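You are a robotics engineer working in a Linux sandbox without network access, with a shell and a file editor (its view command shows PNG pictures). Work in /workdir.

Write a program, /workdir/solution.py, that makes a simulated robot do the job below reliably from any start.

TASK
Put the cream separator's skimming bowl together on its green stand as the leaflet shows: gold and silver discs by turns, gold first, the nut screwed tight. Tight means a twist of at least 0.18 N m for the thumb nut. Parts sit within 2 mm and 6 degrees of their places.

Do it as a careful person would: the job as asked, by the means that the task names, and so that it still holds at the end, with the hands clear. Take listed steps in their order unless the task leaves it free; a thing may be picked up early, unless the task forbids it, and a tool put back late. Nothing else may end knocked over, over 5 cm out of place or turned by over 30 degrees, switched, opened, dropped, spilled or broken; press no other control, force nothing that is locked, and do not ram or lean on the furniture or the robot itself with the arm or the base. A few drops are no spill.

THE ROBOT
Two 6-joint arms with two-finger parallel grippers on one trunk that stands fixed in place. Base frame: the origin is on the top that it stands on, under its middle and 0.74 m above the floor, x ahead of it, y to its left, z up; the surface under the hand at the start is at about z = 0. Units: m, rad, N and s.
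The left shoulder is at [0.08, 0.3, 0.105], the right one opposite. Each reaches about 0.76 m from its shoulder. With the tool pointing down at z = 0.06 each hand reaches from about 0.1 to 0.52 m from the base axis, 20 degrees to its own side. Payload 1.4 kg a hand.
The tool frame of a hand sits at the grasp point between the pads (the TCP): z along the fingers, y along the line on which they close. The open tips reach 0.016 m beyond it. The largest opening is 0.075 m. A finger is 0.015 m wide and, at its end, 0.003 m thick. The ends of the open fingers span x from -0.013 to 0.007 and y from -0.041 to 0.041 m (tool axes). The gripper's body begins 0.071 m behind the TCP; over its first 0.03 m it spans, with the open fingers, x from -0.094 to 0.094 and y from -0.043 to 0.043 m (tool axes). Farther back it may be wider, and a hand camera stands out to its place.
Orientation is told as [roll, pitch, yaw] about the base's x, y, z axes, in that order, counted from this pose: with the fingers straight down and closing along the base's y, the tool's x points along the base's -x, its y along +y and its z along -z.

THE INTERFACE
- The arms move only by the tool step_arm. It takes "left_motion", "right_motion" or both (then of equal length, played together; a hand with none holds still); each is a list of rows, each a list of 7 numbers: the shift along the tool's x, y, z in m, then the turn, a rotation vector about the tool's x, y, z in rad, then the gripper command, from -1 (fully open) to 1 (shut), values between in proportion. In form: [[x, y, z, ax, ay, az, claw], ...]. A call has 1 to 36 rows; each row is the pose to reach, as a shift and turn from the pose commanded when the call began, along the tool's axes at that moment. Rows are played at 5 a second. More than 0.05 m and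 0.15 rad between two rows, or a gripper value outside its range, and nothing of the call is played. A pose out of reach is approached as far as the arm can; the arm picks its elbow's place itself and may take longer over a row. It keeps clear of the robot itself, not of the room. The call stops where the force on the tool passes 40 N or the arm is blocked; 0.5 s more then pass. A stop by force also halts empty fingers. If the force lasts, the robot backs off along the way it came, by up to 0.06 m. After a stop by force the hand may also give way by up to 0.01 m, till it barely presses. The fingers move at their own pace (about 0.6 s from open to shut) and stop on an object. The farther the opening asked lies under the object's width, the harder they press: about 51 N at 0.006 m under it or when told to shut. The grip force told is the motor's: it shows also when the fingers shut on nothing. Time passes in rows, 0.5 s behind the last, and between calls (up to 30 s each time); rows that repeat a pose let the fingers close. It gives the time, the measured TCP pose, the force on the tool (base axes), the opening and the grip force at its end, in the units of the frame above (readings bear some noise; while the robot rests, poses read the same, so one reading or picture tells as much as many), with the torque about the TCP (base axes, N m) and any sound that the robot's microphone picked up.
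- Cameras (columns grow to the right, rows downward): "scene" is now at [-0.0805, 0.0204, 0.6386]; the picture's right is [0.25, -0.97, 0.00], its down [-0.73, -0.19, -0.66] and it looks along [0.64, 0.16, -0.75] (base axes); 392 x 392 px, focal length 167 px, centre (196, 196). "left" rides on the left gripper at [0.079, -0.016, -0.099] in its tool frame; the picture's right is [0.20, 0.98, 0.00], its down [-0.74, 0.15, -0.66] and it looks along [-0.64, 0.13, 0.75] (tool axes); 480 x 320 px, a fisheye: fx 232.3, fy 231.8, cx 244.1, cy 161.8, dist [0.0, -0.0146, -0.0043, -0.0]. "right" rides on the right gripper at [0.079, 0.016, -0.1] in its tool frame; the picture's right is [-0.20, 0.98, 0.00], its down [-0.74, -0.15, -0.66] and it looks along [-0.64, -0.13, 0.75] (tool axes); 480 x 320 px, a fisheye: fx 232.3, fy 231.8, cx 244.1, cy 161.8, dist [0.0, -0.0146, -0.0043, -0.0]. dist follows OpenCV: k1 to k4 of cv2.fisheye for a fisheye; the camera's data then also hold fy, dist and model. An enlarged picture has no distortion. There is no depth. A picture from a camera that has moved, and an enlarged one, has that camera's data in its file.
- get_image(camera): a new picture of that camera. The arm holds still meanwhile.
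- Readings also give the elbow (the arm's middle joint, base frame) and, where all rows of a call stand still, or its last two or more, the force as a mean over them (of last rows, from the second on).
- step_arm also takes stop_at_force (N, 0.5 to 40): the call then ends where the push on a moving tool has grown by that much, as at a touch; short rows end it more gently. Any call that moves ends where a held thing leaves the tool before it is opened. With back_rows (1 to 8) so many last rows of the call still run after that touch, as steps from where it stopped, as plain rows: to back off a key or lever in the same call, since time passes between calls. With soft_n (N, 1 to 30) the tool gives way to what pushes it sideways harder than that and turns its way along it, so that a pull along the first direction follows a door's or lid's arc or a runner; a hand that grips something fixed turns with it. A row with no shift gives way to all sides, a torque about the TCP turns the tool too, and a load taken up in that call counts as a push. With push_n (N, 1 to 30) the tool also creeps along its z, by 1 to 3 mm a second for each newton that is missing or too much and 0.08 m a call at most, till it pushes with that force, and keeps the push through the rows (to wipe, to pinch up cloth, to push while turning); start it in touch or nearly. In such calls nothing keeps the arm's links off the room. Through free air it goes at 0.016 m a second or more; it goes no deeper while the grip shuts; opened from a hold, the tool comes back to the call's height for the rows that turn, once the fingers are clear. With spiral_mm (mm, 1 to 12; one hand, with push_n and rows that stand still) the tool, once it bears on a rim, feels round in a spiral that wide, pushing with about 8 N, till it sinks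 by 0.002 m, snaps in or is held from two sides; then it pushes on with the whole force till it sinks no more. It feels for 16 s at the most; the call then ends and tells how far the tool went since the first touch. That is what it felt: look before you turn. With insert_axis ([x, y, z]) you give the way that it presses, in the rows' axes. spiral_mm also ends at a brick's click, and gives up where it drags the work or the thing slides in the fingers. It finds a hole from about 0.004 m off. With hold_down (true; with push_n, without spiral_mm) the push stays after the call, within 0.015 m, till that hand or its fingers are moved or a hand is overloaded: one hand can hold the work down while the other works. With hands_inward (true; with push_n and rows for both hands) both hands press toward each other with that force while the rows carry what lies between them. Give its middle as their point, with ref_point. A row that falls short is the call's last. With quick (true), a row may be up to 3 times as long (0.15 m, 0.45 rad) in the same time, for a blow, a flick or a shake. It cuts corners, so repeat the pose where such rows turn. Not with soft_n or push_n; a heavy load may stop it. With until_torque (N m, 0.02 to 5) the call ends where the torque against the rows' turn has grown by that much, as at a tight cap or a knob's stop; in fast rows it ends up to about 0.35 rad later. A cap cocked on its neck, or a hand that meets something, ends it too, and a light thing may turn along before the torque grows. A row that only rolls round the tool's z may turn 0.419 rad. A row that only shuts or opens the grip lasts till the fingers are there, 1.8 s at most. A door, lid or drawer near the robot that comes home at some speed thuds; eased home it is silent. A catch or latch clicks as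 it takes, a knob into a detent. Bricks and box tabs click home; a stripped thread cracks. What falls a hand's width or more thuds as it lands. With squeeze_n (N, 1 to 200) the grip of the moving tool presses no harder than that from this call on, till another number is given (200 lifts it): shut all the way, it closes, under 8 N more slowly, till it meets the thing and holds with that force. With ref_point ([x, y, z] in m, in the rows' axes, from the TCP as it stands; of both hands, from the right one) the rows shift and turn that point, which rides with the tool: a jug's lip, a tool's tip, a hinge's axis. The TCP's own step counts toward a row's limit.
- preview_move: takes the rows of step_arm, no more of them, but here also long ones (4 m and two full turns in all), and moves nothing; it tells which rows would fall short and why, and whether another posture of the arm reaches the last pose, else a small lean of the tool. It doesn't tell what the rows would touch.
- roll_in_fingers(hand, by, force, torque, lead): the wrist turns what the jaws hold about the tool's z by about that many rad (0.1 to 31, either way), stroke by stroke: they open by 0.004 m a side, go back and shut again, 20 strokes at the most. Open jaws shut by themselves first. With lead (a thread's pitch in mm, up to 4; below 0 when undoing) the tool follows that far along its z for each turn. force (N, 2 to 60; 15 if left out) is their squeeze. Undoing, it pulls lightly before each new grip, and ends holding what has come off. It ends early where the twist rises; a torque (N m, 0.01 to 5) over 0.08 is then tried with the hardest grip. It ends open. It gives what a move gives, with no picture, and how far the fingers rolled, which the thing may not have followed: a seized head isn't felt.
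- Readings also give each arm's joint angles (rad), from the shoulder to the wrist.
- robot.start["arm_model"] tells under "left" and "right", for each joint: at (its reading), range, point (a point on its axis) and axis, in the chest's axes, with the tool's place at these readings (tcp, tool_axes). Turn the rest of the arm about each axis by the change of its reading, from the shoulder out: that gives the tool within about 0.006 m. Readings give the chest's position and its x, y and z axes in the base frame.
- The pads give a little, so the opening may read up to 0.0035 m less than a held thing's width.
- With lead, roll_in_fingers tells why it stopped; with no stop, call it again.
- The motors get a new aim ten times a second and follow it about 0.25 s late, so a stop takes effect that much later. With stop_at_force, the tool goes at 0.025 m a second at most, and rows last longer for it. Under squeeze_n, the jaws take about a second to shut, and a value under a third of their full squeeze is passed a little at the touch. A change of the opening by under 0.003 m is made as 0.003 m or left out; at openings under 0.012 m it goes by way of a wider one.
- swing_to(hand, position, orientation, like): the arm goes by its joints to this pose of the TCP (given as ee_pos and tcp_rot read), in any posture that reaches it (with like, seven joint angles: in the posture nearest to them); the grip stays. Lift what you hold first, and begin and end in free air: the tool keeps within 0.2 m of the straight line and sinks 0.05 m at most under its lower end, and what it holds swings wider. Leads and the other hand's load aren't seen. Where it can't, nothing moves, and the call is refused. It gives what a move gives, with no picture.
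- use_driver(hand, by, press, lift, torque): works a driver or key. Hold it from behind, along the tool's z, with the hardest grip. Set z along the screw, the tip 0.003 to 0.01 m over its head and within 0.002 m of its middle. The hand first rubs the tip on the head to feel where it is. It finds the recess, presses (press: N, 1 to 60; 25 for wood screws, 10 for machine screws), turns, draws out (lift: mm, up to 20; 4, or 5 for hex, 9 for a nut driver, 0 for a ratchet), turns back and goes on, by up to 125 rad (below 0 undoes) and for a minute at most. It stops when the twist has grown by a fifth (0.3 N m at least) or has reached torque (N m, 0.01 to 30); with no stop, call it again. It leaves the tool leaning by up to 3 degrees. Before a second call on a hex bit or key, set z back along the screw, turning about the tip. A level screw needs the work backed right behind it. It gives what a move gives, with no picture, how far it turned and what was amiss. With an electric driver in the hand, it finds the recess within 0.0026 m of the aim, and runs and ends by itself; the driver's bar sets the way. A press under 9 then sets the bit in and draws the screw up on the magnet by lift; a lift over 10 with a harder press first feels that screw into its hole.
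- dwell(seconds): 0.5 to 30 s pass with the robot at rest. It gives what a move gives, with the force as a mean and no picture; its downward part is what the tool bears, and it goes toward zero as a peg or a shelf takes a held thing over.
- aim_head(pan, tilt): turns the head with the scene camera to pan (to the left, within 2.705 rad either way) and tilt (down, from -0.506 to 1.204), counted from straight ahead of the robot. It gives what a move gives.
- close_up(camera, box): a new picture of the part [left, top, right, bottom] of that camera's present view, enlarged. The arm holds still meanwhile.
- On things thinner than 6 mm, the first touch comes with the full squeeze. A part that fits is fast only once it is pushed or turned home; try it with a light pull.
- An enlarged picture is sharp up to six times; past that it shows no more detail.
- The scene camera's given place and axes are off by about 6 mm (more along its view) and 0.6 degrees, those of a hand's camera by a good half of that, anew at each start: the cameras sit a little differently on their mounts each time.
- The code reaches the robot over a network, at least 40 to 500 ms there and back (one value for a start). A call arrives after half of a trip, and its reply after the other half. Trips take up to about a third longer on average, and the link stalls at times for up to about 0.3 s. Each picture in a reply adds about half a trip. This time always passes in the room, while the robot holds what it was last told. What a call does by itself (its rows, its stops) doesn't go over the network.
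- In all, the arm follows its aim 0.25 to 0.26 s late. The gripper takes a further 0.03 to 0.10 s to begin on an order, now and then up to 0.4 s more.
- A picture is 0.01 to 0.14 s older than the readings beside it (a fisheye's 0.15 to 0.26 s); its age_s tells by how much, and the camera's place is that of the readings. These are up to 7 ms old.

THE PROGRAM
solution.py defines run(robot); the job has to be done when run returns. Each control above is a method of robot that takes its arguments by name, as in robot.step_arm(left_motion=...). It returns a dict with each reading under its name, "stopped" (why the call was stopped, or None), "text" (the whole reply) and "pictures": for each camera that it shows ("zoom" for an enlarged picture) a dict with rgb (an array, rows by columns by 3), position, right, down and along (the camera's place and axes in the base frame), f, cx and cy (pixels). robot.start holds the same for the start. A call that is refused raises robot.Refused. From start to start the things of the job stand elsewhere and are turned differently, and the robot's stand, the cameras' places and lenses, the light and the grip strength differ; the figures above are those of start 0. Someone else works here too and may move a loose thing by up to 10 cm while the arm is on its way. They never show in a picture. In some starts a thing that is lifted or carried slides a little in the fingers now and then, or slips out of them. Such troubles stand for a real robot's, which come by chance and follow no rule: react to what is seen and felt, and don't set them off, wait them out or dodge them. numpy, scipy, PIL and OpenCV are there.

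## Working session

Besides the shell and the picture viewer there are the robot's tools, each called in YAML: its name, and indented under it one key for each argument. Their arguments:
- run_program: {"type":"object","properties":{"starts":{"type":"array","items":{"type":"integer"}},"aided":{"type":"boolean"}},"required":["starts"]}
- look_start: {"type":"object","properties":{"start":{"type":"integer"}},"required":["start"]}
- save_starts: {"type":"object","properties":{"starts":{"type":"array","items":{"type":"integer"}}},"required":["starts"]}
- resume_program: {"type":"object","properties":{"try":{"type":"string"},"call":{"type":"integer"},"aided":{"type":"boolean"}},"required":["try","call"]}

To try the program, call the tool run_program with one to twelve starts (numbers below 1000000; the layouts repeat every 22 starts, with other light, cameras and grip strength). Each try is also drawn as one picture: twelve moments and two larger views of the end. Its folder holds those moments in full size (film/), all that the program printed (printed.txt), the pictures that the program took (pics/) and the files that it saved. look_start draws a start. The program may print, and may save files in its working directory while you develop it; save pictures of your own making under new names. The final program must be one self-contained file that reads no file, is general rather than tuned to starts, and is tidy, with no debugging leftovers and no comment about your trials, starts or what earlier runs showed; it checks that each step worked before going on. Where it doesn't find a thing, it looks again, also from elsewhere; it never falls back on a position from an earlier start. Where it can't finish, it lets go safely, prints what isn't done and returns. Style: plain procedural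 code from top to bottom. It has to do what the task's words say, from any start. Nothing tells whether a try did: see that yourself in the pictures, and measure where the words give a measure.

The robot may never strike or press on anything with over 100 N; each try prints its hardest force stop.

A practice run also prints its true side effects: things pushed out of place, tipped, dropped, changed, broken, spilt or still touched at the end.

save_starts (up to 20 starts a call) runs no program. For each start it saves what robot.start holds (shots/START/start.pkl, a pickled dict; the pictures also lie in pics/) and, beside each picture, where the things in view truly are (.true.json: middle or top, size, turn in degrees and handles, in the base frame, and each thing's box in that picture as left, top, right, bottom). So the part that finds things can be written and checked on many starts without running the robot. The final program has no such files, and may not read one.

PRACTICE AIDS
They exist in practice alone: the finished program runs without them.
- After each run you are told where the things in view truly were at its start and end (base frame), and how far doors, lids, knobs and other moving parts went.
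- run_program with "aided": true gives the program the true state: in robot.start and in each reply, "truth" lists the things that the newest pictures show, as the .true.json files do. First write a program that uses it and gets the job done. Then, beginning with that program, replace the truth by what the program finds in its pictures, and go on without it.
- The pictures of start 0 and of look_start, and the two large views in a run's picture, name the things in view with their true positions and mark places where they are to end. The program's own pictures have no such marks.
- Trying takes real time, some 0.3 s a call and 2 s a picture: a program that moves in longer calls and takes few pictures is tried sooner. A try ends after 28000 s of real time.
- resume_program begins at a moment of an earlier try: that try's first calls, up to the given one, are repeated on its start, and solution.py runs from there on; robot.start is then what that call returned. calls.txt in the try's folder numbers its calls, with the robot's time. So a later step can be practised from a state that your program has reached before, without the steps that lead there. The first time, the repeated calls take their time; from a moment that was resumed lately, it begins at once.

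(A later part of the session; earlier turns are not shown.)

```bash
cd /workdir; cat src/c_vis.py src/d_look.py
```

```text
# ---------------------------------------------------------------- laying a profile on a picture

BORDER = 80


def hidden_by(body, points, eye):
    """Which points the body hides from the eye."""
    axes = frame_about(body["axis"], eye - body["foot"])
    p = (points - body["foot"]) @ axes * 1e3
    d = unit((eye - points) @ axes)
    shape = np.array(body["shape"])
    (r0, z0), (r1, z1) = shape[:-1, :2].T, shape[1:, :2].T
    nr, nz = z1 - z0, r0 - r1
    k = nr * r0 + nz * z0 - nz * p[:, 2:]
    m = nz * d[:, 2:]
    a = nr ** 2 * (d[:, :1] ** 2 + d[:, 1:2] ** 2) - m * m
    b = nr ** 2 * (p[:, :1] * d[:, :1] + p[:, 1:2] * d[:, 1:2]) + k * m
    c = nr ** 2 * (p[:, :1] ** 2 + p[:, 1:2] ** 2) - k * k
    square = np.where(nr == 0, 0.0, b * b - a * c)
    hidden = np.zeros(len(points), bool)
    for sign in (-1, 1):
        t = (-b + sign * np.sqrt(np.abs(square))) / (a + 1e-12)
        r = np.hypot(p[:, :1] + t * d[:, :1], p[:, 1:2] + t * d[:, 1:2])
        along = ((r - r0) * (r1 - r0) + (p[:, 2:] + t * d[:, 2:] - z0) * nr) / (nr ** 2 + nz ** 2)
        hidden |= ((square >= 0) & (t > 0.4) & (along >= 0) & (along <= 1) & ((k - m * t) * nr >= 0)).any(axis=1)
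    return hidden


def outline(body, eye, spacing=2.0):
    """The body's visible edges: points, their directions, weights and places in the profile."""
    axes = frame_about(body["axis"], eye - body["foot"])
    far, _, high = (eye - body["foot"]) @ axes * 1e3
    shape = np.array(body["shape"], float)
    rows = []
    for i, (r, z, weight) in enumerate(shape):
        if weight > 0:
            n = max(12, int(2 * np.pi * r / spacing))
            a = (np.arange(n) + 0.5) * 2 * np.pi / n
            rows.append(np.column_stack([r * np.cos(a), r * np.sin(a), 0 * a + z, -np.sin(a), np.cos(a), 0 * a, 0 * a + weight, 0 * a + i]))
    for i, ((r0, z0, _), (r1, z1, _)) in enumerate(zip(shape, shape[1:])):
        if not z1 > z0:
            continue
        n = int(np.hypot(r1 - r0, z1 - z0) / spacing)
        cos = (r0 - (r0 - r1) * (high - z0) / (z1 - z0)) / max(far, 1e-6)
        if abs(cos) < 1 and n > 0:
            s = (np.arange(n) + 0.5) / n
            r = r0 + s * (r1 - r0) + 0.01
            for sin in (np.sqrt(1 - cos * cos), -np.sqrt(1 - cos * cos)):
                way = unit(np.array([(r1 - r0) * cos, (r1 - r0) * sin, z1 - z0]))
                rows.append(np.column_stack([r * cos, r * sin, z0 + s * (z1 - z0), np.tile(way, (n, 1)), 0 * s + 1, i + s]))
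    rows = np.vstack(rows)
    points = rows[:, :3] @ axes.T * 1e-3 + body["foot"]
    seen = ~hidden_by(body, points, eye)
    return points[seen], rows[seen, 3:6] @ axes.T, rows[seen, 6], rows[seen, 7]


def make_view(pic, camera):
    """A close-up with its camera's place, made ready for edge searches."""
    tone = np.sqrt(pic["rgb"].astype(np.float32) / 255 + 0.01)
    return {"rgb": pic["rgb"], "tone": cv2.GaussianBlur(tone, (0, 0), 0.7), "f": pic["f"],
            "centre": np.array([pic["cx"], pic["cy"]]) - 0.5, "eye": camera[:3, 3], "axes": camera[:3, :3],
            "free": np.ones(tone.shape[:2], bool), "maps": {}}


def project(view, points):
    v = (points - view["eye"]) @ view["axes"]
    return v[..., :2] / np.maximum(v[..., 2:], 1e-3) * view["f"] + view["centre"]


def edges_in_view(view, body, others=(), spacing=2.0):
    points, ways, weights, places = outline(body, view["eye"], spacing)
    pixels = project(view, points)
    keep = ((pixels > 3) & (pixels < np.array(view["free"].shape[::-1]) - 4)).all(axis=1)
    keep[keep] = view["free"][pixels[keep, 1].astype(int), pixels[keep, 0].astype(int)]
    for other in others:
        keep &= ~hidden_by(other, points, view["eye"])
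    points, pixels = points[keep], pixels[keep]
    tangents = unit(project(view, points + 1e-4 * ways[keep]) - pixels)
    return points, pixels, tangents[:, ::-1] * [1, -1], weights[keep], places[keep]


def edge_peaks(view, pixels, normals, reach):
    """Offsets and strengths of the picture's edges along each normal."""
    steps = np.arange(-reach - 2, reach + 3, dtype=np.float32)
    line = pixels[:, None] + steps[:, None] * normals[:, None]
    side = normals[:, None, ::-1] * [1, -1]
    tone = sum(cv2.remap(view["tone"], (line + s * side).astype(np.float32), None, cv2.INTER_LINEAR, borderMode=cv2.BORDER_REPLICATE)
               for s in (-2, 0, 2)) / 3
    slope = np.linalg.norm(tone[:, 2:] - tone[:, :-2], axis=2)
    before, here, after = slope[:, :-2], slope[:, 1:-1], slope[:, 2:]
    peak = (here > before) & (here >= after)
    offsets = steps[2:-2] + np.where(peak, 0.5 * (before - after) / np.minimum(before - 2 * here + after, -1e-9), 0)
    return offsets, peak * here ** 2 / (here ** 2 + 0.04 ** 2)


def pixel_slopes(view, points, normals):
    """How far each edge moves along its normal (pixels) for each metre that its point moves."""
    v = (points - view["eye"]) @ view["axes"]
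    g = np.column_stack([normals, -(normals * v[:, :2]).sum(axis=1) / v[:, 2]]) * view["f"] / v[:, 2:]
    return g @ view["axes"].T


def fit_body(view, body, others=(), blur=6.0, shift=0.02, tilt=0.15, spacing=2.0):
    """The pose near the given one that lays the body's edges on the picture's, with a score from 0 to 1."""
    first, body = body, dict(body, score=0.0)
    prior = np.diag([shift ** -2] * 3 + [tilt ** -2] * 3)
    for sigma in (blur, blur / 2.5, 1.2):
        points, pixels, normals, weights, _ = edges_in_view(view, body, others, spacing)
        if len(points) < 20:
            return body
        offsets, strengths = edge_peaks(view, pixels, normals, int(2.5 * sigma) + 2)
        g = pixel_slopes(view, points, normals)
        slopes = np.hstack([g, np.cross(points - body["foot"], g)])
        gone = np.r_[body["foot"] - first["foot"], np.cross(first["axis"], body["axis"])]
        step = np.zeros(6)
        for s in sigma * np.array([1, 1, 0.85, 0.7, 0.6, 0.6]):
            match = strengths * np.exp(-0.5 * ((offsets - (slopes @ step)[:, None]) / s) ** 2)
            share = match * (weights / (match.sum(axis=1) + 0.15))[:, None] / (8 * s * s)
            info = slopes.T @ (slopes * share.sum(axis=1)[:, None]) + prior
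            step = np.linalg.solve(info, slopes.T @ (share * offsets).sum(axis=1) - prior @ gone)
        body["foot"] = body["foot"] + step[:3]
        body["axis"] = turn(step[3:]) @ body["axis"]
    match = strengths * np.exp(-0.5 * ((offsets - (slopes @ step)[:, None]) / 1.0) ** 2)
    body["score"] = float(weights @ match.max(axis=1) / weights.sum())
    return body


def direction_maps(view, shrink):
    """For eight directions, how much each pixel of the shrunk picture looks like an edge across it; with a border.

    Where the view names an earlier one, only the edges count that this did not have."""
    if shrink not in view["maps"]:
        small = cv2.resize(view["tone"], None, fx=1 / shrink, fy=1 / shrink, interpolation=cv2.INTER_AREA)
        gx, gy = cv2.Sobel(small, cv2.CV_32F, 1, 0) / 4, cv2.Sobel(small, cv2.CV_32F, 0, 1) / 4
        xx, xy, yy = (gx * gx).sum(axis=2), (gx * gy).sum(axis=2), (gy * gy).sum(axis=2)
        maps = []
        for a in np.arange(8) * np.pi / 8:
            across = np.cos(a) ** 2 * xx + np.sin(2 * a) * xy + np.sin(a) ** 2 * yy
            maps.append(cv2.GaussianBlur((across / (xx + yy + 1e-9)) ** 3 * across / (across + 0.06 ** 2), (0, 0), 0.7))
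        view["maps"][shrink] = np.pad(np.array(maps, np.float32), ((0, 0), (BORDER, BORDER + 1), (BORDER, BORDER + 1)))
        if "earlier" in view:
            view["maps"][shrink] = (view["maps"][shrink] - maximum_filter(direction_maps(view["earlier"], shrink), (1, 5, 5))).clip(0)
    return view["maps"][shrink]


def likely_shifts(view, body, others, reach, count):
    """The best few guesses of the body's pose, shifted across the view by up to reach."""
    depth = (body["foot"] - view["eye"]) @ view["axes"][:, 2]
    scale = view["f"] / depth
    shrink = max(1, int(round(scale * 0.0011)))
    n = min(BORDER, int(reach * scale / shrink) + 1)
    maps = direction_maps(view, shrink)[:, BORDER - n:, BORDER - n:]
    _, pixels, normals, weights, _ = edges_in_view(view, body, others, 3.0)
    bins = np.round(np.arctan2(normals[:, 1], normals[:, 0]) * 8 / np.pi).astype(int) % 8
    total = np.zeros((2 * n + 1, 2 * n + 1), np.float32)
    for (u, v), k, weight in zip(((pixels + 0.5) / shrink).astype(int), bins, weights):
        total += weight * maps[k, v:v + 2 * n + 1, u:u + 2 * n + 1]
    rows, cols = np.nonzero(total == cv2.dilate(total, np.ones((5, 5), np.uint8)))
    best = np.argsort(-total[rows, cols])[:count]
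    return [dict(body, foot=body["foot"] + view["axes"][:, :2] @ [cols[i] - n, rows[i] - n] * shrink / scale,
                 rough=total[rows[i], cols[i]] / max(weights.sum(), 1)) for i in best]


# ---------------------------------------------------------------- looking with a hand's camera

ANY_TILT = (0.0, 0.1, 0.2)


def finger_points(width):
    """For each finger and each of its sections, the section's corners in the tool's frame."""
    return np.array([[[(x, side * (width * 500 + out), z) for x in (x0, x1) for out in (0, thick)]
                      for z, x0, x1, thick in FINGER] for side in (-1, 1)]) * 1e-3


def close_up(robot, arm, points, margin):
    """An enlarged picture from the hand's camera that takes in these points."""
    camera, (f, centre) = tool_pose(arm) @ arm["mount"], arm["lens"]
    rays = unit((points - camera[:3, 3]) @ camera[:3, :3])
    pixels = unit(rays[:, :2]) * np.arccos(rays[:, 2:]) * f + centre
    low = np.clip(pixels.min(axis=0) - margin, 0, [440, 280])
    high = np.clip(pixels.max(axis=0) + margin, low + 40, [480, 320])
    picture = robot.close_up(camera=arm["hand"], box=[int(n) for n in (*low, *high)])["pictures"]["zoom"]
    arm["joints"] = joints_for(arm["hand"], camera_pose(picture) @ np.linalg.inv(arm["given_mount"]))
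    if arm["settled"]:
        lag = np.clip(joints_for(arm["hand"], arm["aim"]) - arm["joints"], -MOST_LAG, MOST_LAG)
        arm["lag"], arm["settled"] = 0.4 * arm["lag"] + 0.6 * lag, False
    return picture


def look(robot, arm, bodies, margin=12):
    """A view of these bodies, with the fingers masked out."""
    picture = close_up(robot, arm, np.vstack([surface_points(body) for body in bodies]), margin)
    tool = tool_pose(arm)
    view = make_view(picture, tool @ arm["mount"])
    free = np.ones(view["free"].shape, np.uint8)
    for sections in project(view, carried(tool, finger_points(arm["width"]))):
        for pair in zip(sections, sections[1:]):
            hull = cv2.convexHull(np.clip(np.vstack(pair), -5000, 5000).astype(np.int32))
            cv2.fillConvexPoly(free, hull, 0)
    view["free"] = cv2.erode(free, np.ones((7, 7), np.uint8)) > 0
    return view


def find_fingertips(robot, arm):
    """How far from their given place the hand's camera sees the open fingertips; None if it does not see them."""
    points, ways = [], []
    for side in (-1, 1):
        tip = FINGERTIP * [1e-3, side * 1e-3, 1e-3] + [0, side * WIDEST / 2, 0]
        for a, b in zip(tip, tip[1:]):
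            count = max(2, int(np.linalg.norm(b - a) / 0.0008))
            points += [a + (b - a) * (k + 0.5) / count for k in range(count)]
            ways += [unit(b - a)] * count
    points, ways = np.array(points), np.array(ways)
    view = make_view(close_up(robot, arm, carried(tool_pose(arm), points), 18), arm["given_mount"])
    sight = frame_about(unit(points.mean(axis=0) - view["eye"]), [1, 0, 0])
    fits = []
    for shift in np.array(list(itertools.product(range(-4, 5), range(-4, 5), range(-6, 7, 2)))) * 0.0022 @ sight.T:
        for sigma in (14, 10, 7, 4, 2.5, 1.2, 1.2):
            pixels = project(view, points + shift)
            normals = unit(project(view, points + shift + 1e-4 * ways) - pixels)[:, ::-1] * [1, -1]
            offsets, strengths = edge_peaks(view, pixels, normals, int(2.5 * sigma) + 2)
            slopes = pixel_slopes(view, points + shift, normals)
            match = strengths * np.exp(-0.5 * (offsets / sigma) ** 2)
            share = match / (match.sum(axis=1, keepdims=True) + 0.15) / (8 * sigma ** 2)
            info = slopes.T @ (slopes * share.sum(axis=1, keepdims=True)) + np.eye(3) / 0.005 ** 2
            shift = shift + np.linalg.solve(info, slopes.T @ (share * offsets).sum(axis=1))
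        fits.append((match.max(axis=1).mean(), shift))
    score, shift = max(fits, key=lambda fit: fit[0])
    trace("tips", arm, view, score=score * 100, shift=shift * 1e3)  #dev
    return shift if score > 0.72 else None


def calibrate_camera(robot, arm):
    """Corrects the camera's place on the hand, once it has seen the fingertips alike against two backgrounds."""
    shifts = [find_fingertips(robot, arm)]
    for x, y in ((0.25, 0.25), (0.3, 0.12), (0.36, 0.22), (0.24, 0.14)):
        place = np.array([x, y * SIDE[arm["hand"]], 0.17])
        travel(robot, arm, raised(arm, make_pose(place, tool_axes(outward_yaw(arm, place) / 2, 0.1))))
        shifts = [shift for shift in shifts + [find_fingertips(robot, arm)] if shift is not None]
        agreeing = [shift for shift in shifts if np.linalg.norm(shift - shifts[-1]) < 0.0015]
        if len(agreeing) > 1:
            shifts = agreeing
            break
    if shifts:
        arm["mount"] = shifted(arm["given_mount"], -np.median(shifts, axis=0))


def best_fit(fits):
    return max(fits, key=lambda fit: fit.get("score", 0.0))


def refine_body(view, body, others=(), shift=0.02, tilt=0.15):
    """Fits again from a little higher and lower, as two edges close together are easily mistaken for each other."""
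    return best_fit([fit_body(view, dict(body, foot=body["foot"] + body["axis"] * rise), others, 2.5, shift, tilt)
                     for rise in (-0.001, 0, 0.001)])


def find_body(view, body, others=(), reach=0.01, tilts=(0.0,), tilt=0.15):
    """The best fit of the body within reach of where it is thought to be."""
    fits = []
    for depth in np.arange(-int(reach / 0.013), int(reach / 0.013) + 1) * 0.012:
        for axis in [axis for lean in tilts for axis in leaning(body["axis"], lean, 4)]:
            guess = dict(body, foot=body["foot"] + unit(body["foot"] - view["eye"]) * depth, axis=axis)
            fits += [fit_body(view, start, others, blur, tilt=tilt)
                     for start in likely_shifts(view, guess, others, reach, 2) for blur in (4.0, 9.0)]
    return refine_body(view, best_fit(fits or [body]), others, tilt=tilt)


def find_nearby(view, body, others):
    """Finds a body whose pose is well known; where it does not fit there, searches farther."""
    found = find_body(view, body, others, 0.006)
    return found if found["score"] > 0.62 else best_fit([found, find_body(view, body, others, 0.015, ANY_TILT)])


def learn_offsets(arm, body, known):
    """Corrects the joints' readings by a sighting of a thing that stands still, and gives the thing's new pose.

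    known holds the thing's place as the head saw it, and its height if it stands upright on something."""
    hand, seen = arm["hand"], moved(np.linalg.inv(tool_pose(arm)), body)
    arm["sightings"].append((arm["joints"], seen, known))

    def misfit(offsets):
        errors, places = [offsets / 0.03], {}
        for joints, sighting, thing in arm["sightings"][-30:]:
            world = moved(pose_at(hand, joints + offsets), sighting)
            places.setdefault(thing[:2], []).append(world["foot"][:2])
            if thing[2] is not None:
                errors += [world["axis"][:2] / 0.012, [(world["foot"][2] - thing[2]) / 0.001]]
        for place, found in places.items():
            errors += [(found - np.mean(found, axis=0)).ravel() / 0.001, (np.mean(found, axis=0) - place) / 0.008]
        return np.concatenate(errors)

    arm["offsets"] = least_squares(misfit, arm["offsets"], loss="soft_l1", f_scale=2.0, x_scale=0.03, max_nfev=6).x
    return moved(tool_pose(arm), seen)
```

```bash
cd /workdir; cat src/e_survey.py
```

```text
# ---------------------------------------------------------------- surveying the table

TABLE_MIDDLE = np.array([0.33, 0.0, 0.0])
SURVEY_FOCUS = 750.0

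# The map of the table: its corner, the size of a cell, and the place of every cell.
MAP_CORNER, MAP_CELL = np.array([0.05, -0.6]), 0.002
MAP_PLACES = np.stack(np.mgrid[0:300, 0:600], axis=-1) * MAP_CELL + MAP_CORNER

# The boards with their pegs and with the rails that the ring lies on, and the stand's plate.
BOARDS = [{"size": (0.27, 0.25, BOARD_TOP), "pegs": [(x, 0.086) for x in (-0.09, 0, 0.09)], "rails": [(-0.09, -0.016), (-0.09, 0.008)]},
          {"size": (0.27, 0.18, BOARD_TOP), "pegs": [(x, y) for x in (-0.09, 0, 0.09) for y in (-0.045, 0.045)], "rails": []}]
RAIL_SIZE = (0.085, 0.006, 0.017)
PLATE_SIZE = (0.15, 0.11, 0.01)
ON_PEG = 0.018

# The leaflet on its prop, as seen from the middle of its lower edge, and the height taken for other big things.
LEAFLET = np.array([(x, y, z) for x, z in ((0, 0), (0.15, 0.26), (0.15, 0)) for y in (-0.21, 0.21)])
WALL_HEIGHT = 0.08

# The tilts, in degrees, at which a part can come to rest when it has fallen over.
FALLEN_TILTS = {"ring": (), "distributor": (105,), "disc": (180,), "divider": (116, 180), "hood": (90, 180), "nut": (90,)}

# How well a profile has to fit to be taken for a part; the small and the plain ones fit other things too.
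LEAST_SCORE = {"ring": 0.63, "distributor": 0.55, "disc": 0.56, "divider": 0.68, "hood": 0.6, "nut": 0.7}


def head_view(robot, target):
    """Six close-ups from the head about the target, joined into one view."""
    first = robot.start["pictures"]["scene"]
    way = target - first["position"]
    robot.aim_head(pan=float(np.arctan2(way[1], way[0])), tilt=float(min(1.2, np.arctan2(-way[2], np.hypot(way[0], way[1])))))
    half, u, v = int(0.26 * first["f"]), int(first["cx"]), int(first["cy"])
    centre = np.round(np.array([3 * half, 2 * half]) * SURVEY_FOCUS / first["f"]) - 4
    rgb = np.zeros((int(2 * centre[1]), int(2 * centre[0]), 3), np.uint8)
    for left, top in itertools.product((u - 3 * half, u - half, u + half), (v - 2 * half, v)):
        box = [left - 1, top - 1, left + 2 * half + 1, top + 2 * half + 1]
        tile = robot.close_up(camera="scene", box=box)["pictures"]["zoom"]
        scale = SURVEY_FOCUS / tile["f"]
        shift = centre - 0.5 - scale * (np.array([tile["cx"], tile["cy"]]) - 0.5)
        cv2.warpAffine(tile["rgb"], np.c_[np.eye(2) * scale, shift], rgb.shape[1::-1], rgb, cv2.INTER_LINEAR, cv2.BORDER_TRANSPARENT)
    return make_view({"rgb": rgb, "f": SURVEY_FOCUS, "cx": centre[0], "cy": centre[1]}, camera_pose(tile))


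def table_map(view, image, height):
    """The image as it would look from straight above, were everything in it at this height."""
    pixels = project(view, np.dstack([MAP_PLACES, np.full(MAP_PLACES.shape[:2], height)]))
    return cv2.remap(image, pixels.astype(np.float32), None, cv2.INTER_LINEAR)


def colour_masks(view):
    """How much paler than the table's wood each pixel is, and whether it is dark grey, green, or patterned."""
    rgb = cv2.GaussianBlur(view["rgb"], (0, 0), 1.5).astype(np.float32) + 4
    middle = table_map(view, rgb, 0.0)[30:250, 100:500].reshape(-1, 3)
    middle = middle[middle[:, 0] > 0]
    wood = np.median(middle[middle[:, 2] / middle[:, 0] < np.percentile(middle[:, 2] / middle[:, 0], 40)], axis=0)
    red, green, blue = (rgb / wood).transpose(2, 0, 1)
    is_green = (green > 1.25 * red) & (green ** 2 > 1.25 * red * blue)
    is_dark = (blue > 1.35 * red) & (green < 0.8) & ~is_green
    contrast = np.linalg.norm(cv2.morphologyEx(view["tone"], cv2.MORPH_GRADIENT, np.ones((3, 3))), axis=2)
    is_patterned = cv2.blur((contrast > max(0.08, 2 * np.median(contrast))).astype(np.float32), (21, 21)) > 0.6
    return [mask.astype(np.float32) for mask in (blue / red, is_dark, is_green, is_patterned)]


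def find_block(mask, size, yaws):
    """The rectangle of this size whose edge best follows the mask's edge on the map."""
    cells, fits = np.round(np.array(size[1::-1]) / MAP_CELL / 2).astype(int) * 2, []
    for yaw in yaws:
        turning = cv2.getRotationMatrix2D((299.5, 149.5), np.degrees(-yaw), 1) + [[0, 0, 0], [0, 0, 150]]
        turned = cv2.warpAffine(mask, turning, (600, 600))
        inner, whole, outer = (cv2.boxFilter(turned, -1, tuple(int(n) for n in cells + more), normalize=False) for more in (-12, 0, 12))
        _, score, _, at = cv2.minMaxLoc((2 * whole - inner - outer) / (12 * cells.sum()))
        middle = (cv2.invertAffineTransform(turning) @ [at[0] - 0.5, at[1] - 0.5, 1])[::-1] * MAP_CELL + MAP_CORNER
        fits.append({"middle": middle, "yaw": yaw, "size": np.array(size), "score": score})
    return best_fit(fits)


def beyond(block, places):
    """How far these places lie outside the block's outline; below zero inside it."""
    local = (places - block["middle"]) @ turn_about(2, block["yaw"])[:2, :2]
    return (np.abs(local) - block["size"][:2] / 2).max(axis=-1)


def block_pose(block, height):
    return make_pose([*block["middle"], height], turn_about(2, block["yaw"]))


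def find_leaflet(pale, stand):
    """The leaflet's corners, by the long line behind the stand where the wood ends; an empty list if there is none."""
    step = np.clip(pale - np.roll(pale, 15, axis=0), 0, 1.2) * (MAP_PLACES[..., 0] > stand["foot"][0] + 0.04)
    strip = find_block(step, (0.03, 0.42, 0), np.radians(np.arange(-20, 21)))
    return [carried(block_pose(strip, 0), LEAFLET - [0.015, 0, 0])] * bool(strip["score"] > 0.25)


def find_furnishings(view, placed):
    """The boards with their pegs and rails, the stand, the leaflet, and how far each cell of the map is from the
    big things round about; None unless the boards and the stand are seen."""
    pale, dark, green, patterned = (table_map(view, mask, BOARD_TOP) for mask in colour_masks(view))
    scene = {"blocks": [], "pegs": []}
    for board in BOARDS:
        block = find_block(dark, board["size"], np.radians(np.arange(-30, 31)))
        dark[beyond(block, MAP_PLACES) < 0.004] = 0
        pose = block_pose(block, BOARD_TOP)
        scene["pegs"] += [make_body("peg", carried(pose, np.array([*peg, 0]))) for peg in board["pegs"]]
        scene["blocks"] += [block] + [dict(block, middle=carried(pose, np.array([*rail, 0]))[:2], size=np.array(RAIL_SIZE))
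                                      for rail in board["rails"]]
    plate = find_block(green, PLATE_SIZE, np.radians(np.arange(0, 180, 3)))
    stand = find_body(view, assembly(make_body("stand", [*plate["middle"], 0]), placed), (), 0.01, tilt=0.01)
    scene["blocks"].append(plate)
    scene["stand"] = make_body("stand", on_level(view, stand, 0.0)["foot"])
    known = np.min([beyond(block, MAP_PLACES) for block in scene["blocks"]], axis=0) < 0.006
    pale = np.where(known, 1, np.maximum(pale + green, 1))
    scene["walls"] = find_leaflet(pale, scene["stand"])
    square = np.ones((33, 33), np.uint8)
    white, whitish, rug = (cv2.morphologyEx(mask.astype(np.uint8), cv2.MORPH_OPEN, square)
                           for mask in (pale > 1.6, pale > 1.35, patterned > 0.5))
    big = cv2.dilate(white, square) & whitish | rug
    for wall in scene["walls"]:
        cv2.fillConvexPoly(big, cv2.convexHull(np.round((wall[:, :2] - MAP_CORNER) / MAP_CELL)[:, ::-1].astype(np.int32)), 1)
    scene["room"] = np.minimum(cv2.distanceTransform(1 - big, cv2.DIST_L2, 5) * MAP_CELL, 1)
    return scene if min(block["score"] for block in scene["blocks"]) > 0.35 else None


def room_at(scene, places):
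    cells = np.clip(np.round((places[..., :2] - MAP_CORNER) / MAP_CELL).astype(int), 0, np.array(MAP_PLACES.shape[:2]) - 1)
    return scene["room"][cells[..., 0], cells[..., 1]]


def on_level(view, body, height):
    """The body moved along the line of sight to this height."""
    ray = body["foot"] - view["eye"]
    return dict(body, foot=view["eye"] + ray * (height - view["eye"][2]) / ray[2])


def radius_of(body):
    return max(r for r, _, _ in PROFILES[body["kind"]]) * 1e-3


def height_of(kind):
    return max(z for _, z, _ in PROFILES[kind]) * 1e-3


def middle_of(body):
    return body["foot"] + body["axis"] * height_of(body["kind"]) / 2


def apart(one, other):
    return np.linalg.norm(one["foot"][:2] - other["foot"][:2])


def ground_at(scene, places):
    return np.max([(beyond(block, places[..., :2]) < 0) * block["size"][2] for block in scene["blocks"]], axis=0)


def resting(scene, part):
    """The part at the height at which it rests on a peg, on the rails, on a board, on an edge or on the table."""
    place, radius = part["foot"][:2], radius_of(part)
    if is_fallen(part):
        points = surface_points(part, 24)
        return dict(part, foot=part["foot"] + UP * (ground_at(scene, points) - points[:, 2]).max())
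    if part["kind"] in ("disc", "divider") and any(apart(peg, part) < 0.015 for peg in scene["pegs"]):
        return dict(part, foot=np.array([*place, ON_PEG]), axis=UP)
    angles = np.arange(72) * np.pi / 36
    ground = ground_at(scene, place + (radius - 0.002) * np.c_[np.cos(angles), np.sin(angles)])
    if tilt_of(part) > 0.08 and ground.max() > ground.min():
        return dict(part, foot=np.array([*place, ground.min() + radius * np.sin(tilt_of(part))]))
    return dict(part, foot=np.array([*place, ground.max()]), axis=UP)


def in_picture(view, body):
    """The share of the body that lies within the picture."""
    pixels = project(view, surface_points(body))
    return np.mean(((pixels > 0) & (pixels < view["free"].shape[::-1])).all(axis=1))


def candidates(view, scene, kind, tilts, count):
    """The places on the table that look most like a part of this kind at one of these tilts, each with its best fit."""
    guesses, kept = [], []
    for tilt in np.radians(tilts):
        for axis in leaning(UP, tilt, 1 + int(15 * np.sin(tilt))):
            level = 0.01 - surface_points(make_body(kind, [0, 0, 0], axis))[:, 2].min()
            for x, y in itertools.product(np.arange(0.14, 0.6, 0.08), np.arange(-0.44, 0.45, 0.08)):
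                body = make_body(kind, [x, y, level], axis)
                if in_picture(view, body) > 0.3:
                    guesses += [on_level(view, guess, level) for guess in likely_shifts(view, body, (), 0.042, 3)]
    for guess in sorted(guesses, key=lambda guess: -guess["rough"]):
        new = len(kept) < count and all(apart(guess, other) > 0.02 or guess["axis"] @ other["axis"] < 0.8 for other in kept)
        if new and room_at(scene, guess["foot"]) > 0 and in_picture(view, guess) > 0.7:
            kept.append(guess)
    return [dict(find_body(view, guess, (), 0.008, (0, 0.2)), level=guess["foot"][2]) for guess in kept]


def metal_of(view, disc):
    """Whether a disc's cone, outside or inside, is gold or silver; None for the other parts."""
    if disc["kind"] != "disc":
        return None
    points = surface_points(dict(disc, shape=[(r, wall - r, 1) for r in (18.3, 21.3, 24.3) for wall in (26.4, 29.6)]), 36)
    pixels = project(view, points[~hidden_by(disc, points, view["eye"])])[None].astype(np.float32)
    red, _, blue = cv2.remap(view["rgb"], pixels, None, cv2.INTER_LINEAR, borderMode=cv2.BORDER_REPLICATE)[0].T + 1.0
    return "gold" if np.median(blue / red) < 0.55 else "silver"


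def failures_with(scene, part):
    """The hand and the yaw of each try that has failed on such a part lying there."""
    return [(hand, yaw) for thing, hand, yaw in scene["failures"]
            if thing["kind"] == part["kind"] and apart(thing, part) < 0.015 and thing["axis"] @ part["axis"] > 0.8]


def fits_in_view(view, scene, kind, tilts, count):
    """The parts of this kind that may show. A fit counts less where an earlier view had it too, and where tries have
    failed; it ranks lower where it has fallen over, and much lower where it would have to lean on something."""
    fits = []
    for fit in candidates(view, scene, kind, tilts, count):
        part = resting(scene, on_level(view, fit, fit["level"]))
        part = resting(scene, on_level(view, fit, part["foot"][2]))
        stale = fit_body(view["earlier"], fit, (), 2.5, 0.001, 0.01)["score"] if "earlier" in view else 0.0
        failures = len(failures_with(scene, part))
        score = fit["score"] - max(0.0, stale - 0.3) - 0.04 * failures
        leans = all(abs(np.degrees(tilt_of(part)) - tilt) > 20 for tilt in FALLEN_TILTS[kind])
        doubt = is_fallen(part) * (0.04 + 0.11 * leans) * (1 + failures)
        fits.append(dict(part, metal=metal_of(view, fit), score=score, rank=score - doubt))
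    return fits


def add_parts(view, scene, fits):
    """Takes the best fits for the parts that are still missing, none in the place of another thing or behind it."""
    for part in sorted(fits, key=lambda fit: -fit["rank"]):
        sort, middle = (part["kind"], part["metal"]), middle_of(part)
        missing = [step[:2] for step in STEPS[len(scene["placed"]):]].count(sort) > len(alike(scene["parts"], *sort))
        others = scene["parts"] + [assembly(scene["stand"], scene["placed"])]
        pegs = [] if part["foot"][2] == ON_PEG or is_fallen(part) else scene["pegs"]
        alone = all(np.linalg.norm((middle - middle_of(other))[:2]) > 0.65 * (radius_of(part) + radius_of(other)) for other in others + pegs)
        shows = room_at(scene, middle) > 0 and not any(hidden_by(other, middle[None], view["eye"])[0] for other in others)
        if part["score"] > LEAST_SCORE[part["kind"]] and missing and alone and shows:
            scene["parts"].append(part)
    trace("parts", None, view, scene["parts"] + [scene["stand"]])  #dev


def survey(robot, arms, scene):
    """Learns from the head's camera what lies where. The part whose turn it is may have fallen: it is also sought at
    every tilt, wherever the picture has changed since the first survey."""
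    for arm in arms:
        park(robot, arm)
    for aside in (0.0, 0.05, -0.05):
        view = head_view(robot, TABLE_MIDDLE + [aside, aside, 0])
        furnishings = find_furnishings(view, scene["placed"])
        if furnishings:
            break
    scene.update(furnishings or {}, parts=[])
    require("stand" in scene, "the boards and the stand are not to be seen")
    kinds = [kind for kind, _, _ in STEPS[len(scene["placed"]):]]
    fits = [fit for kind in sorted(set(kinds)) for fit in fits_in_view(view, scene, kind, [0], len(kinds) // 2 + kinds.count(kind) + 4)]
    if scene.setdefault("first view", view) is not view:
        tilts = range(0, max(FALLEN_TILTS[kinds[0]], default=70) + 16, 20)
        fits += fits_in_view(dict(view, earlier=scene["first view"], maps={}), scene, kinds[0], tilts, 24)
    add_parts(view, scene, fits)
    for arm in arms:
        if arm["stand"] is None or apart(arm["stand"], scene["stand"]) > 0.025:
            arm["stand"] = dict(scene["stand"], sighted=False)


def search_from_above(robot, arms, scene, kind, metal):
    """Looks over the table with the hands' cameras until such a part is clearly seen."""
    for arm in arms:
        for x, y in ((0.22, 0.12), (0.34, 0.1), (0.4, 0.3), (0.26, 0.33)):
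            if not alike(scene["parts"], kind, metal):
                place = np.array([x, y * SIDE[arm["hand"]], 0.2])
                travel(robot, arm, raised(arm, make_pose(place, tool_axes(outward_yaw(arm, place) / 2, 0.0))))
                view = look(robot, arm, [make_body("hood", tool_pose(arm)[:3, 3] * [1, 1, 0] + [0.06, 0, 0])], 80)
                fits = fits_in_view(view, scene, kind, (0, *FALLEN_TILTS[kind]), 12)
                add_parts(view, scene, [fit for fit in fits if fit["rank"] > LEAST_SCORE[kind] + 0.07])
        park(robot, arm)


def alike(parts, kind, metal):
    return [part for part in parts if (part["kind"], part["metal"]) == (kind, metal)]
```

```bash
cd /workdir; cat src/f_plan.py
```

```text
# ---------------------------------------------------------------- planning grips

# How each kind of part is gripped: its width there, the opening to come down with, the top of the gripped band, the
# heights that the fingertips may take (the best first), how far its middle lies aside of the fingers, the tool's leans
# in degrees, and the squeeze. The ring is pinched by its wall, leaning far so that the inner finger passes the spindle.
LEANS = (10, 15, 20, 25, 30, 35, 40, 45, 50)
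GRIPS = {
    "ring": {"width": 0.0047, "opening": 0.02, "band": 0.005, "tips": (0.0005,), "aside": (-0.02965, 0.02965),
             "leans": (40, 45), "squeeze": 15},
    "distributor": {"width": 0.021, "opening": 0.042, "band": 0.05, "tips": (0.018, 0.03), "aside": (0,),
                    "leans": LEANS, "squeeze": 25},
    "disc": {"width": 0.054, "opening": 0.065, "band": 0.0015, "tips": (-0.0075, -0.005, -0.003, -0.0015, 0.0), "aside": (0,),
             "leans": LEANS, "squeeze": 20},
    "divider": {"width": 0.027, "opening": 0.045, "band": 0.028, "tips": (0.016,), "aside": (0,),
                "leans": LEANS, "squeeze": 20},
    "hood": {"width": 0.063, "opening": 0.075, "band": 0.036, "tips": (0.014, 0.022), "aside": (0,),
             "leans": LEANS, "squeeze": 30},
    "nut": {"width": 0.0294, "opening": 0.045, "band": 0.012, "tips": (0.003,), "aside": (0,),
            "leans": LEANS, "squeeze": 20},
}
OVER_SPINDLE = SPINDLE_TOP + 0.009

# A grip of less merit than this would bring the hand up against something.
LEAST_MERIT = -7

# A fallen part is gripped across its foot, with this point of the tool, and passed to the other hand at this place.
PAD = np.array([-0.001, 0, 0.008])
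MEETING = np.array([0.3, 0, 0.23])


def hand_points(opening, width):
    """Points on the fingers, open and closed, on the gripper's body and on its camera, in the tool's frame."""
    fingers = finger_points(opening)
    points = [fingers.reshape(-1, 3), (fingers[:, :, :2] + fingers[:, :, 2:]).reshape(-1, 3) / 2,
              finger_points(width)[:, :2].reshape(-1, 3)]
    points.append([(x, y, z) for x in (-0.09, -0.04, 0.012) for y in (-0.045, 0, 0.045) for z in (-0.071, -0.13)])
    points.append([(x, y, z) for x in (0.06, 0.08, 0.098) for y in (-0.033, -0.011, 0.011, 0.033) for z in (-0.085, -0.12)])
    return np.vstack(points)


def solid(points):
    """The planes that bound these points."""
    return np.unique(ConvexHull(points).equations.round(5), axis=0)


def block_points(block):
    """The corners of a block that stands on the table."""
    corners = np.array([(x, y, z) for x in (-0.5, 0.5) for y in (-0.5, 0.5) for z in (-1, 1)]) * block["size"]
    return corners @ turn_about(2, block["yaw"]).T + [*block["middle"], 0]


def ground_solid(block):
    """A surface that the fingertips may touch but not enter: touching it counts as being well clear."""
    planes = solid(block_points(block))
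    top = planes[:, 2] > 0.5
    planes[top] = 3 * planes[top] + [0, 0, 0, 0.004]
    return planes[planes[:, 2] > -0.5]


def clearance(scene, body, poses, part, grip):
    """How far the hand stays in each pose from everything round the body, bar the part that it takes or holds."""
    hand = hand_points(grip["opening"], grip["width"])
    points = np.array([carried(pose, hand) for pose in poses])
    near = [thing for thing in scene["parts"] + scene["pegs"] if thing is not part and apart(thing, body) < 0.19]
    near += [scene["stand"]] * bool(apart(scene["stand"], body) > 0.03)
    solids = [np.array([[0, 0, 3, 0.004]])] + [ground_solid(block) for block in scene["blocks"]]
    solids += [solid(corners) for corners in scene["walls"] + [surface_points(thing) for thing in near]]
    gaps = [(points @ planes[:, :3].T + planes[:, 3]).max(axis=-1) for planes in solids]
    gaps.append(np.maximum(room_at(scene, points) - 0.005, points[..., 2] - WALL_HEIGHT))
    return np.min(gaps, axis=0).min(axis=-1)


def heading(yaw):
    return np.array([np.cos(yaw), np.sin(yaw), 0])


def top_grip(kind, toward, lean, tips, aside):
    """A grip from the part's top side. A grip holds the tool's pose in a frame on the part's axis, and where that
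    frame's x points toward."""
    depth, axes = GRIPS[kind]["band"] - tips, tool_axes(0, lean)
    ahead = min(0.004, depth * (1 / np.tan(lean) - np.tan(lean)) / 2)
    return dict(GRIPS[kind], tool=make_pose([-ahead, -aside, tips] - axes @ CORNER, axes), toward=toward, aside=aside,
                at_foot=False, press=0.003 * (kind == "disc" and tips > -0.004))


def foot_grip(part, axes):
    """A grip across the part's foot, with the tool as nearly along these axes as that allows."""
    toward, width = np.cross(axes[:, 1], part["axis"]), 2 * radius_of(part)
    along = axes[:, 2] @ frame_about(part["axis"], toward)
    axes, band = tool_axes(0, np.arctan2(along[0], -along[2])), 0.007 if part["kind"] in ("hood", "nut") else 0.001
    return {"tool": make_pose(UP * band - axes @ PAD, axes), "toward": toward, "aside": 0, "at_foot": True, "press": 0,
            "width": width, "opening": min(WIDEST, width + 0.013), "squeeze": 40}


def grip_pose(part, grip):
    return make_pose(part["foot"], frame_about(part["axis"], grip["toward"])) @ grip["tool"]


def in_hand(pose, body, part, grip):
    """The body as a hand holds it that has this pose, with the part of the scene that it is and the grip on it."""
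    return dict(moved(np.linalg.inv(pose), body), source=part, grip=grip)


def placing_pose(held, stand, yaw, height):
    """The tool's pose that has the held part in line with the spindle, with its foot at this height."""
    forward = -np.cross([0, 1, 0], held["axis"])
    axes = frame_about(stand["axis"], heading(yaw)) @ frame_about(held["axis"], -forward).T
    return make_pose(stand["foot"] + stand["axis"] * height - axes @ held["foot"], axes)


def plan_placing(arm, scene, held, lowest):
    """The best yaw to put a held part on with, and how good it is; below zero where there is none."""
    stand = scene["stand"]
    outward = outward_yaw(arm, stand["foot"])
    yaws = outward + np.radians(np.arange(-45, 46, 15))
    room = np.array([min(joint_room(arm, placing_pose(held, stand, yaw, height)) for height in (OVER_SPINDLE + 0.007, lowest))
                     for yaw in yaws])
    clear = clearance(scene, stand, [placing_pose(held, stand, yaw, lowest) for yaw in yaws], held["source"], held["grip"])
    merit = np.minimum(np.minimum((room - 0.03) / 0.1, (clear - 0.003) / 0.008), 1)
    merit += np.clip(room, 0, 0.5) - 0.05 * np.abs(yaws - outward)
    return yaws[merit.argmax()], merit.max()


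def turning_range(arm, stand, held):
    """The lowest and the highest yaw that the hand can turn the held nut to."""
    outward = outward_yaw(arm, stand["foot"])
    yaws = [yaw for yaw in outward + np.radians(np.arange(-80, 81, 5))
            if all(joint_room(arm, placing_pose(held, stand, yaw, height)) > 0.1 for height in (0.106, 0.12))]
    return min(yaws, default=outward), max(yaws, default=outward)


def grip_merit(arm, scene, part, grip, lowest):
    """How well a grip from the top side serves to put the part on; below zero where it does not."""
    held = in_hand(grip_pose(part, grip), part, part, grip)
    merit = plan_placing(arm, scene, held, lowest)[1]
    if merit < 0 or part["kind"] != "nut":
        return merit
    return merit + np.ptp(turning_range(arm, scene["stand"], held))


def top_grips(arm, scene, part, yaws, lowest):
    """The grips from the part's top side, each with its yaw and its merit."""
    kind, rules, choices = part["kind"], GRIPS[part["kind"]], []
    heights = rules["tips"] if apart(part, scene["stand"]) > 0.03 else rules["tips"][-1:]
    for lean, aside in itertools.product(np.radians(rules["leans"]), rules["aside"]):
        merit = grip_merit(arm, scene, part, top_grip(kind, heading(0), lean, heights[0], aside), lowest)
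        for yaw, (rank, tips) in itertools.product(yaws, enumerate(heights if merit >= 0 else ())):
            choices.append((top_grip(kind, heading(yaw), lean, tips, aside), yaw, merit + (lean if aside else -lean) - 0.2 * rank))
    return choices


def foot_grips(part, yaws):
    """The grips for a fallen part, each with its yaw and its merit; the best leave its top side free."""
    tools = [(yaw, lean, tool_axes(yaw, lean)) for yaw in yaws for lean in np.radians(range(-10, 41, 10))]
    return [(foot_grip(part, axes), yaw, 2 * axes[:, 2] @ part["axis"] - abs(axes[:, 1] @ part["axis"]) - abs(lean - 0.35) - 1)
            for yaw, lean, axes in tools if abs(axes[:, 1] @ part["axis"]) < 0.3]


def plan_grip(arm, scene, part, lowest):
    """This hand's best grip on the part, and how good it is."""
    outward, grips, merits = outward_yaw(arm, part["foot"]), [], []
    yaws = outward + np.radians(np.arange(-100, 101, 10))
    failed = [yaw for hand, yaw in failures_with(scene, part) if hand == arm["hand"]]
    choices = top_grips(arm, scene, part, yaws, lowest) if tilt_of(part) < 1.3 else []
    choices += foot_grips(part, yaws) if tilt_of(part) > 0.7 and part["kind"] != "ring" else []
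    for grip, yaw, merit in choices:
        pose = grip_pose(part, grip)
        askew = 3 * max(0.0, abs(pose[2, 1]) - 0.25)
        room = min(joint_room(arm, pose), joint_room(arm, shifted(pose, 0.06 * UP)))
        tried = sum(0.2 + 0.4 * (abs(yaw - old) < 0.4) for old in failed)
        if room > 0.04:
            grips.append(dict(grip, yaw=yaw))
            merits.append(merit + min(room / 0.15, 1) - 0.15 * abs(yaw - outward) - askew - tried)
    if not grips:
        return None, -np.inf
    clear = clearance(scene, part, [grip_pose(part, grip) for grip in grips], part, grips[-1])
    merits = merits + np.minimum(clear - 0.004, 0) / 0.002
    return grips[merits.argmax()], merits.max()


def plan_meeting(giver, taker, scene, lowest):
    """The pose in which one hand offers its fallen part, and the grip for the other, a quarter turn from the first."""
    held, plans = giver["held"], []
    kind, upright = held["kind"], dict(held["source"], axis=UP)
    tips = GRIPS[kind]["tips"][0]
    lean = max(np.radians([20, 25, 30, 35, 40]),
               key=lambda lean: grip_merit(taker, scene, upright, top_grip(kind, heading(0), lean, tips, 0), lowest) - lean)
    to_tool = np.linalg.inv(make_pose(held["foot"], frame_about(held["axis"], [0, 1, 0])))
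    for angles in itertools.product(np.arange(50, 131, 20) * SIDE[taker["hand"]], range(20, 101, 20), range(0, 360, 15)):
        frame = make_pose(MEETING, Rotation.from_euler("ZYZ", angles, degrees=True).as_matrix())
        offer = frame @ to_tool
        room = min(joint_room(giver, shifted(offer, -offer[:3, 2] * back)) for back in (0, 0.05))
        for side in (-1, 1) if room > 0 else ():
            grip = top_grip(kind, side * frame[:3, 0], lean, tips, 0)
            pose = grip_pose(make_body(kind, MEETING, frame[:3, 2]), grip)
            plans.append((min(room, *(joint_room(taker, shifted(pose, frame[:3, 2] * back)) for back in (0, 0.1))), offer, grip))
    require(plans, f"the {kind} cannot be passed to the other hand")
    return max(plans, key=lambda plan: plan[0])[1:]
```

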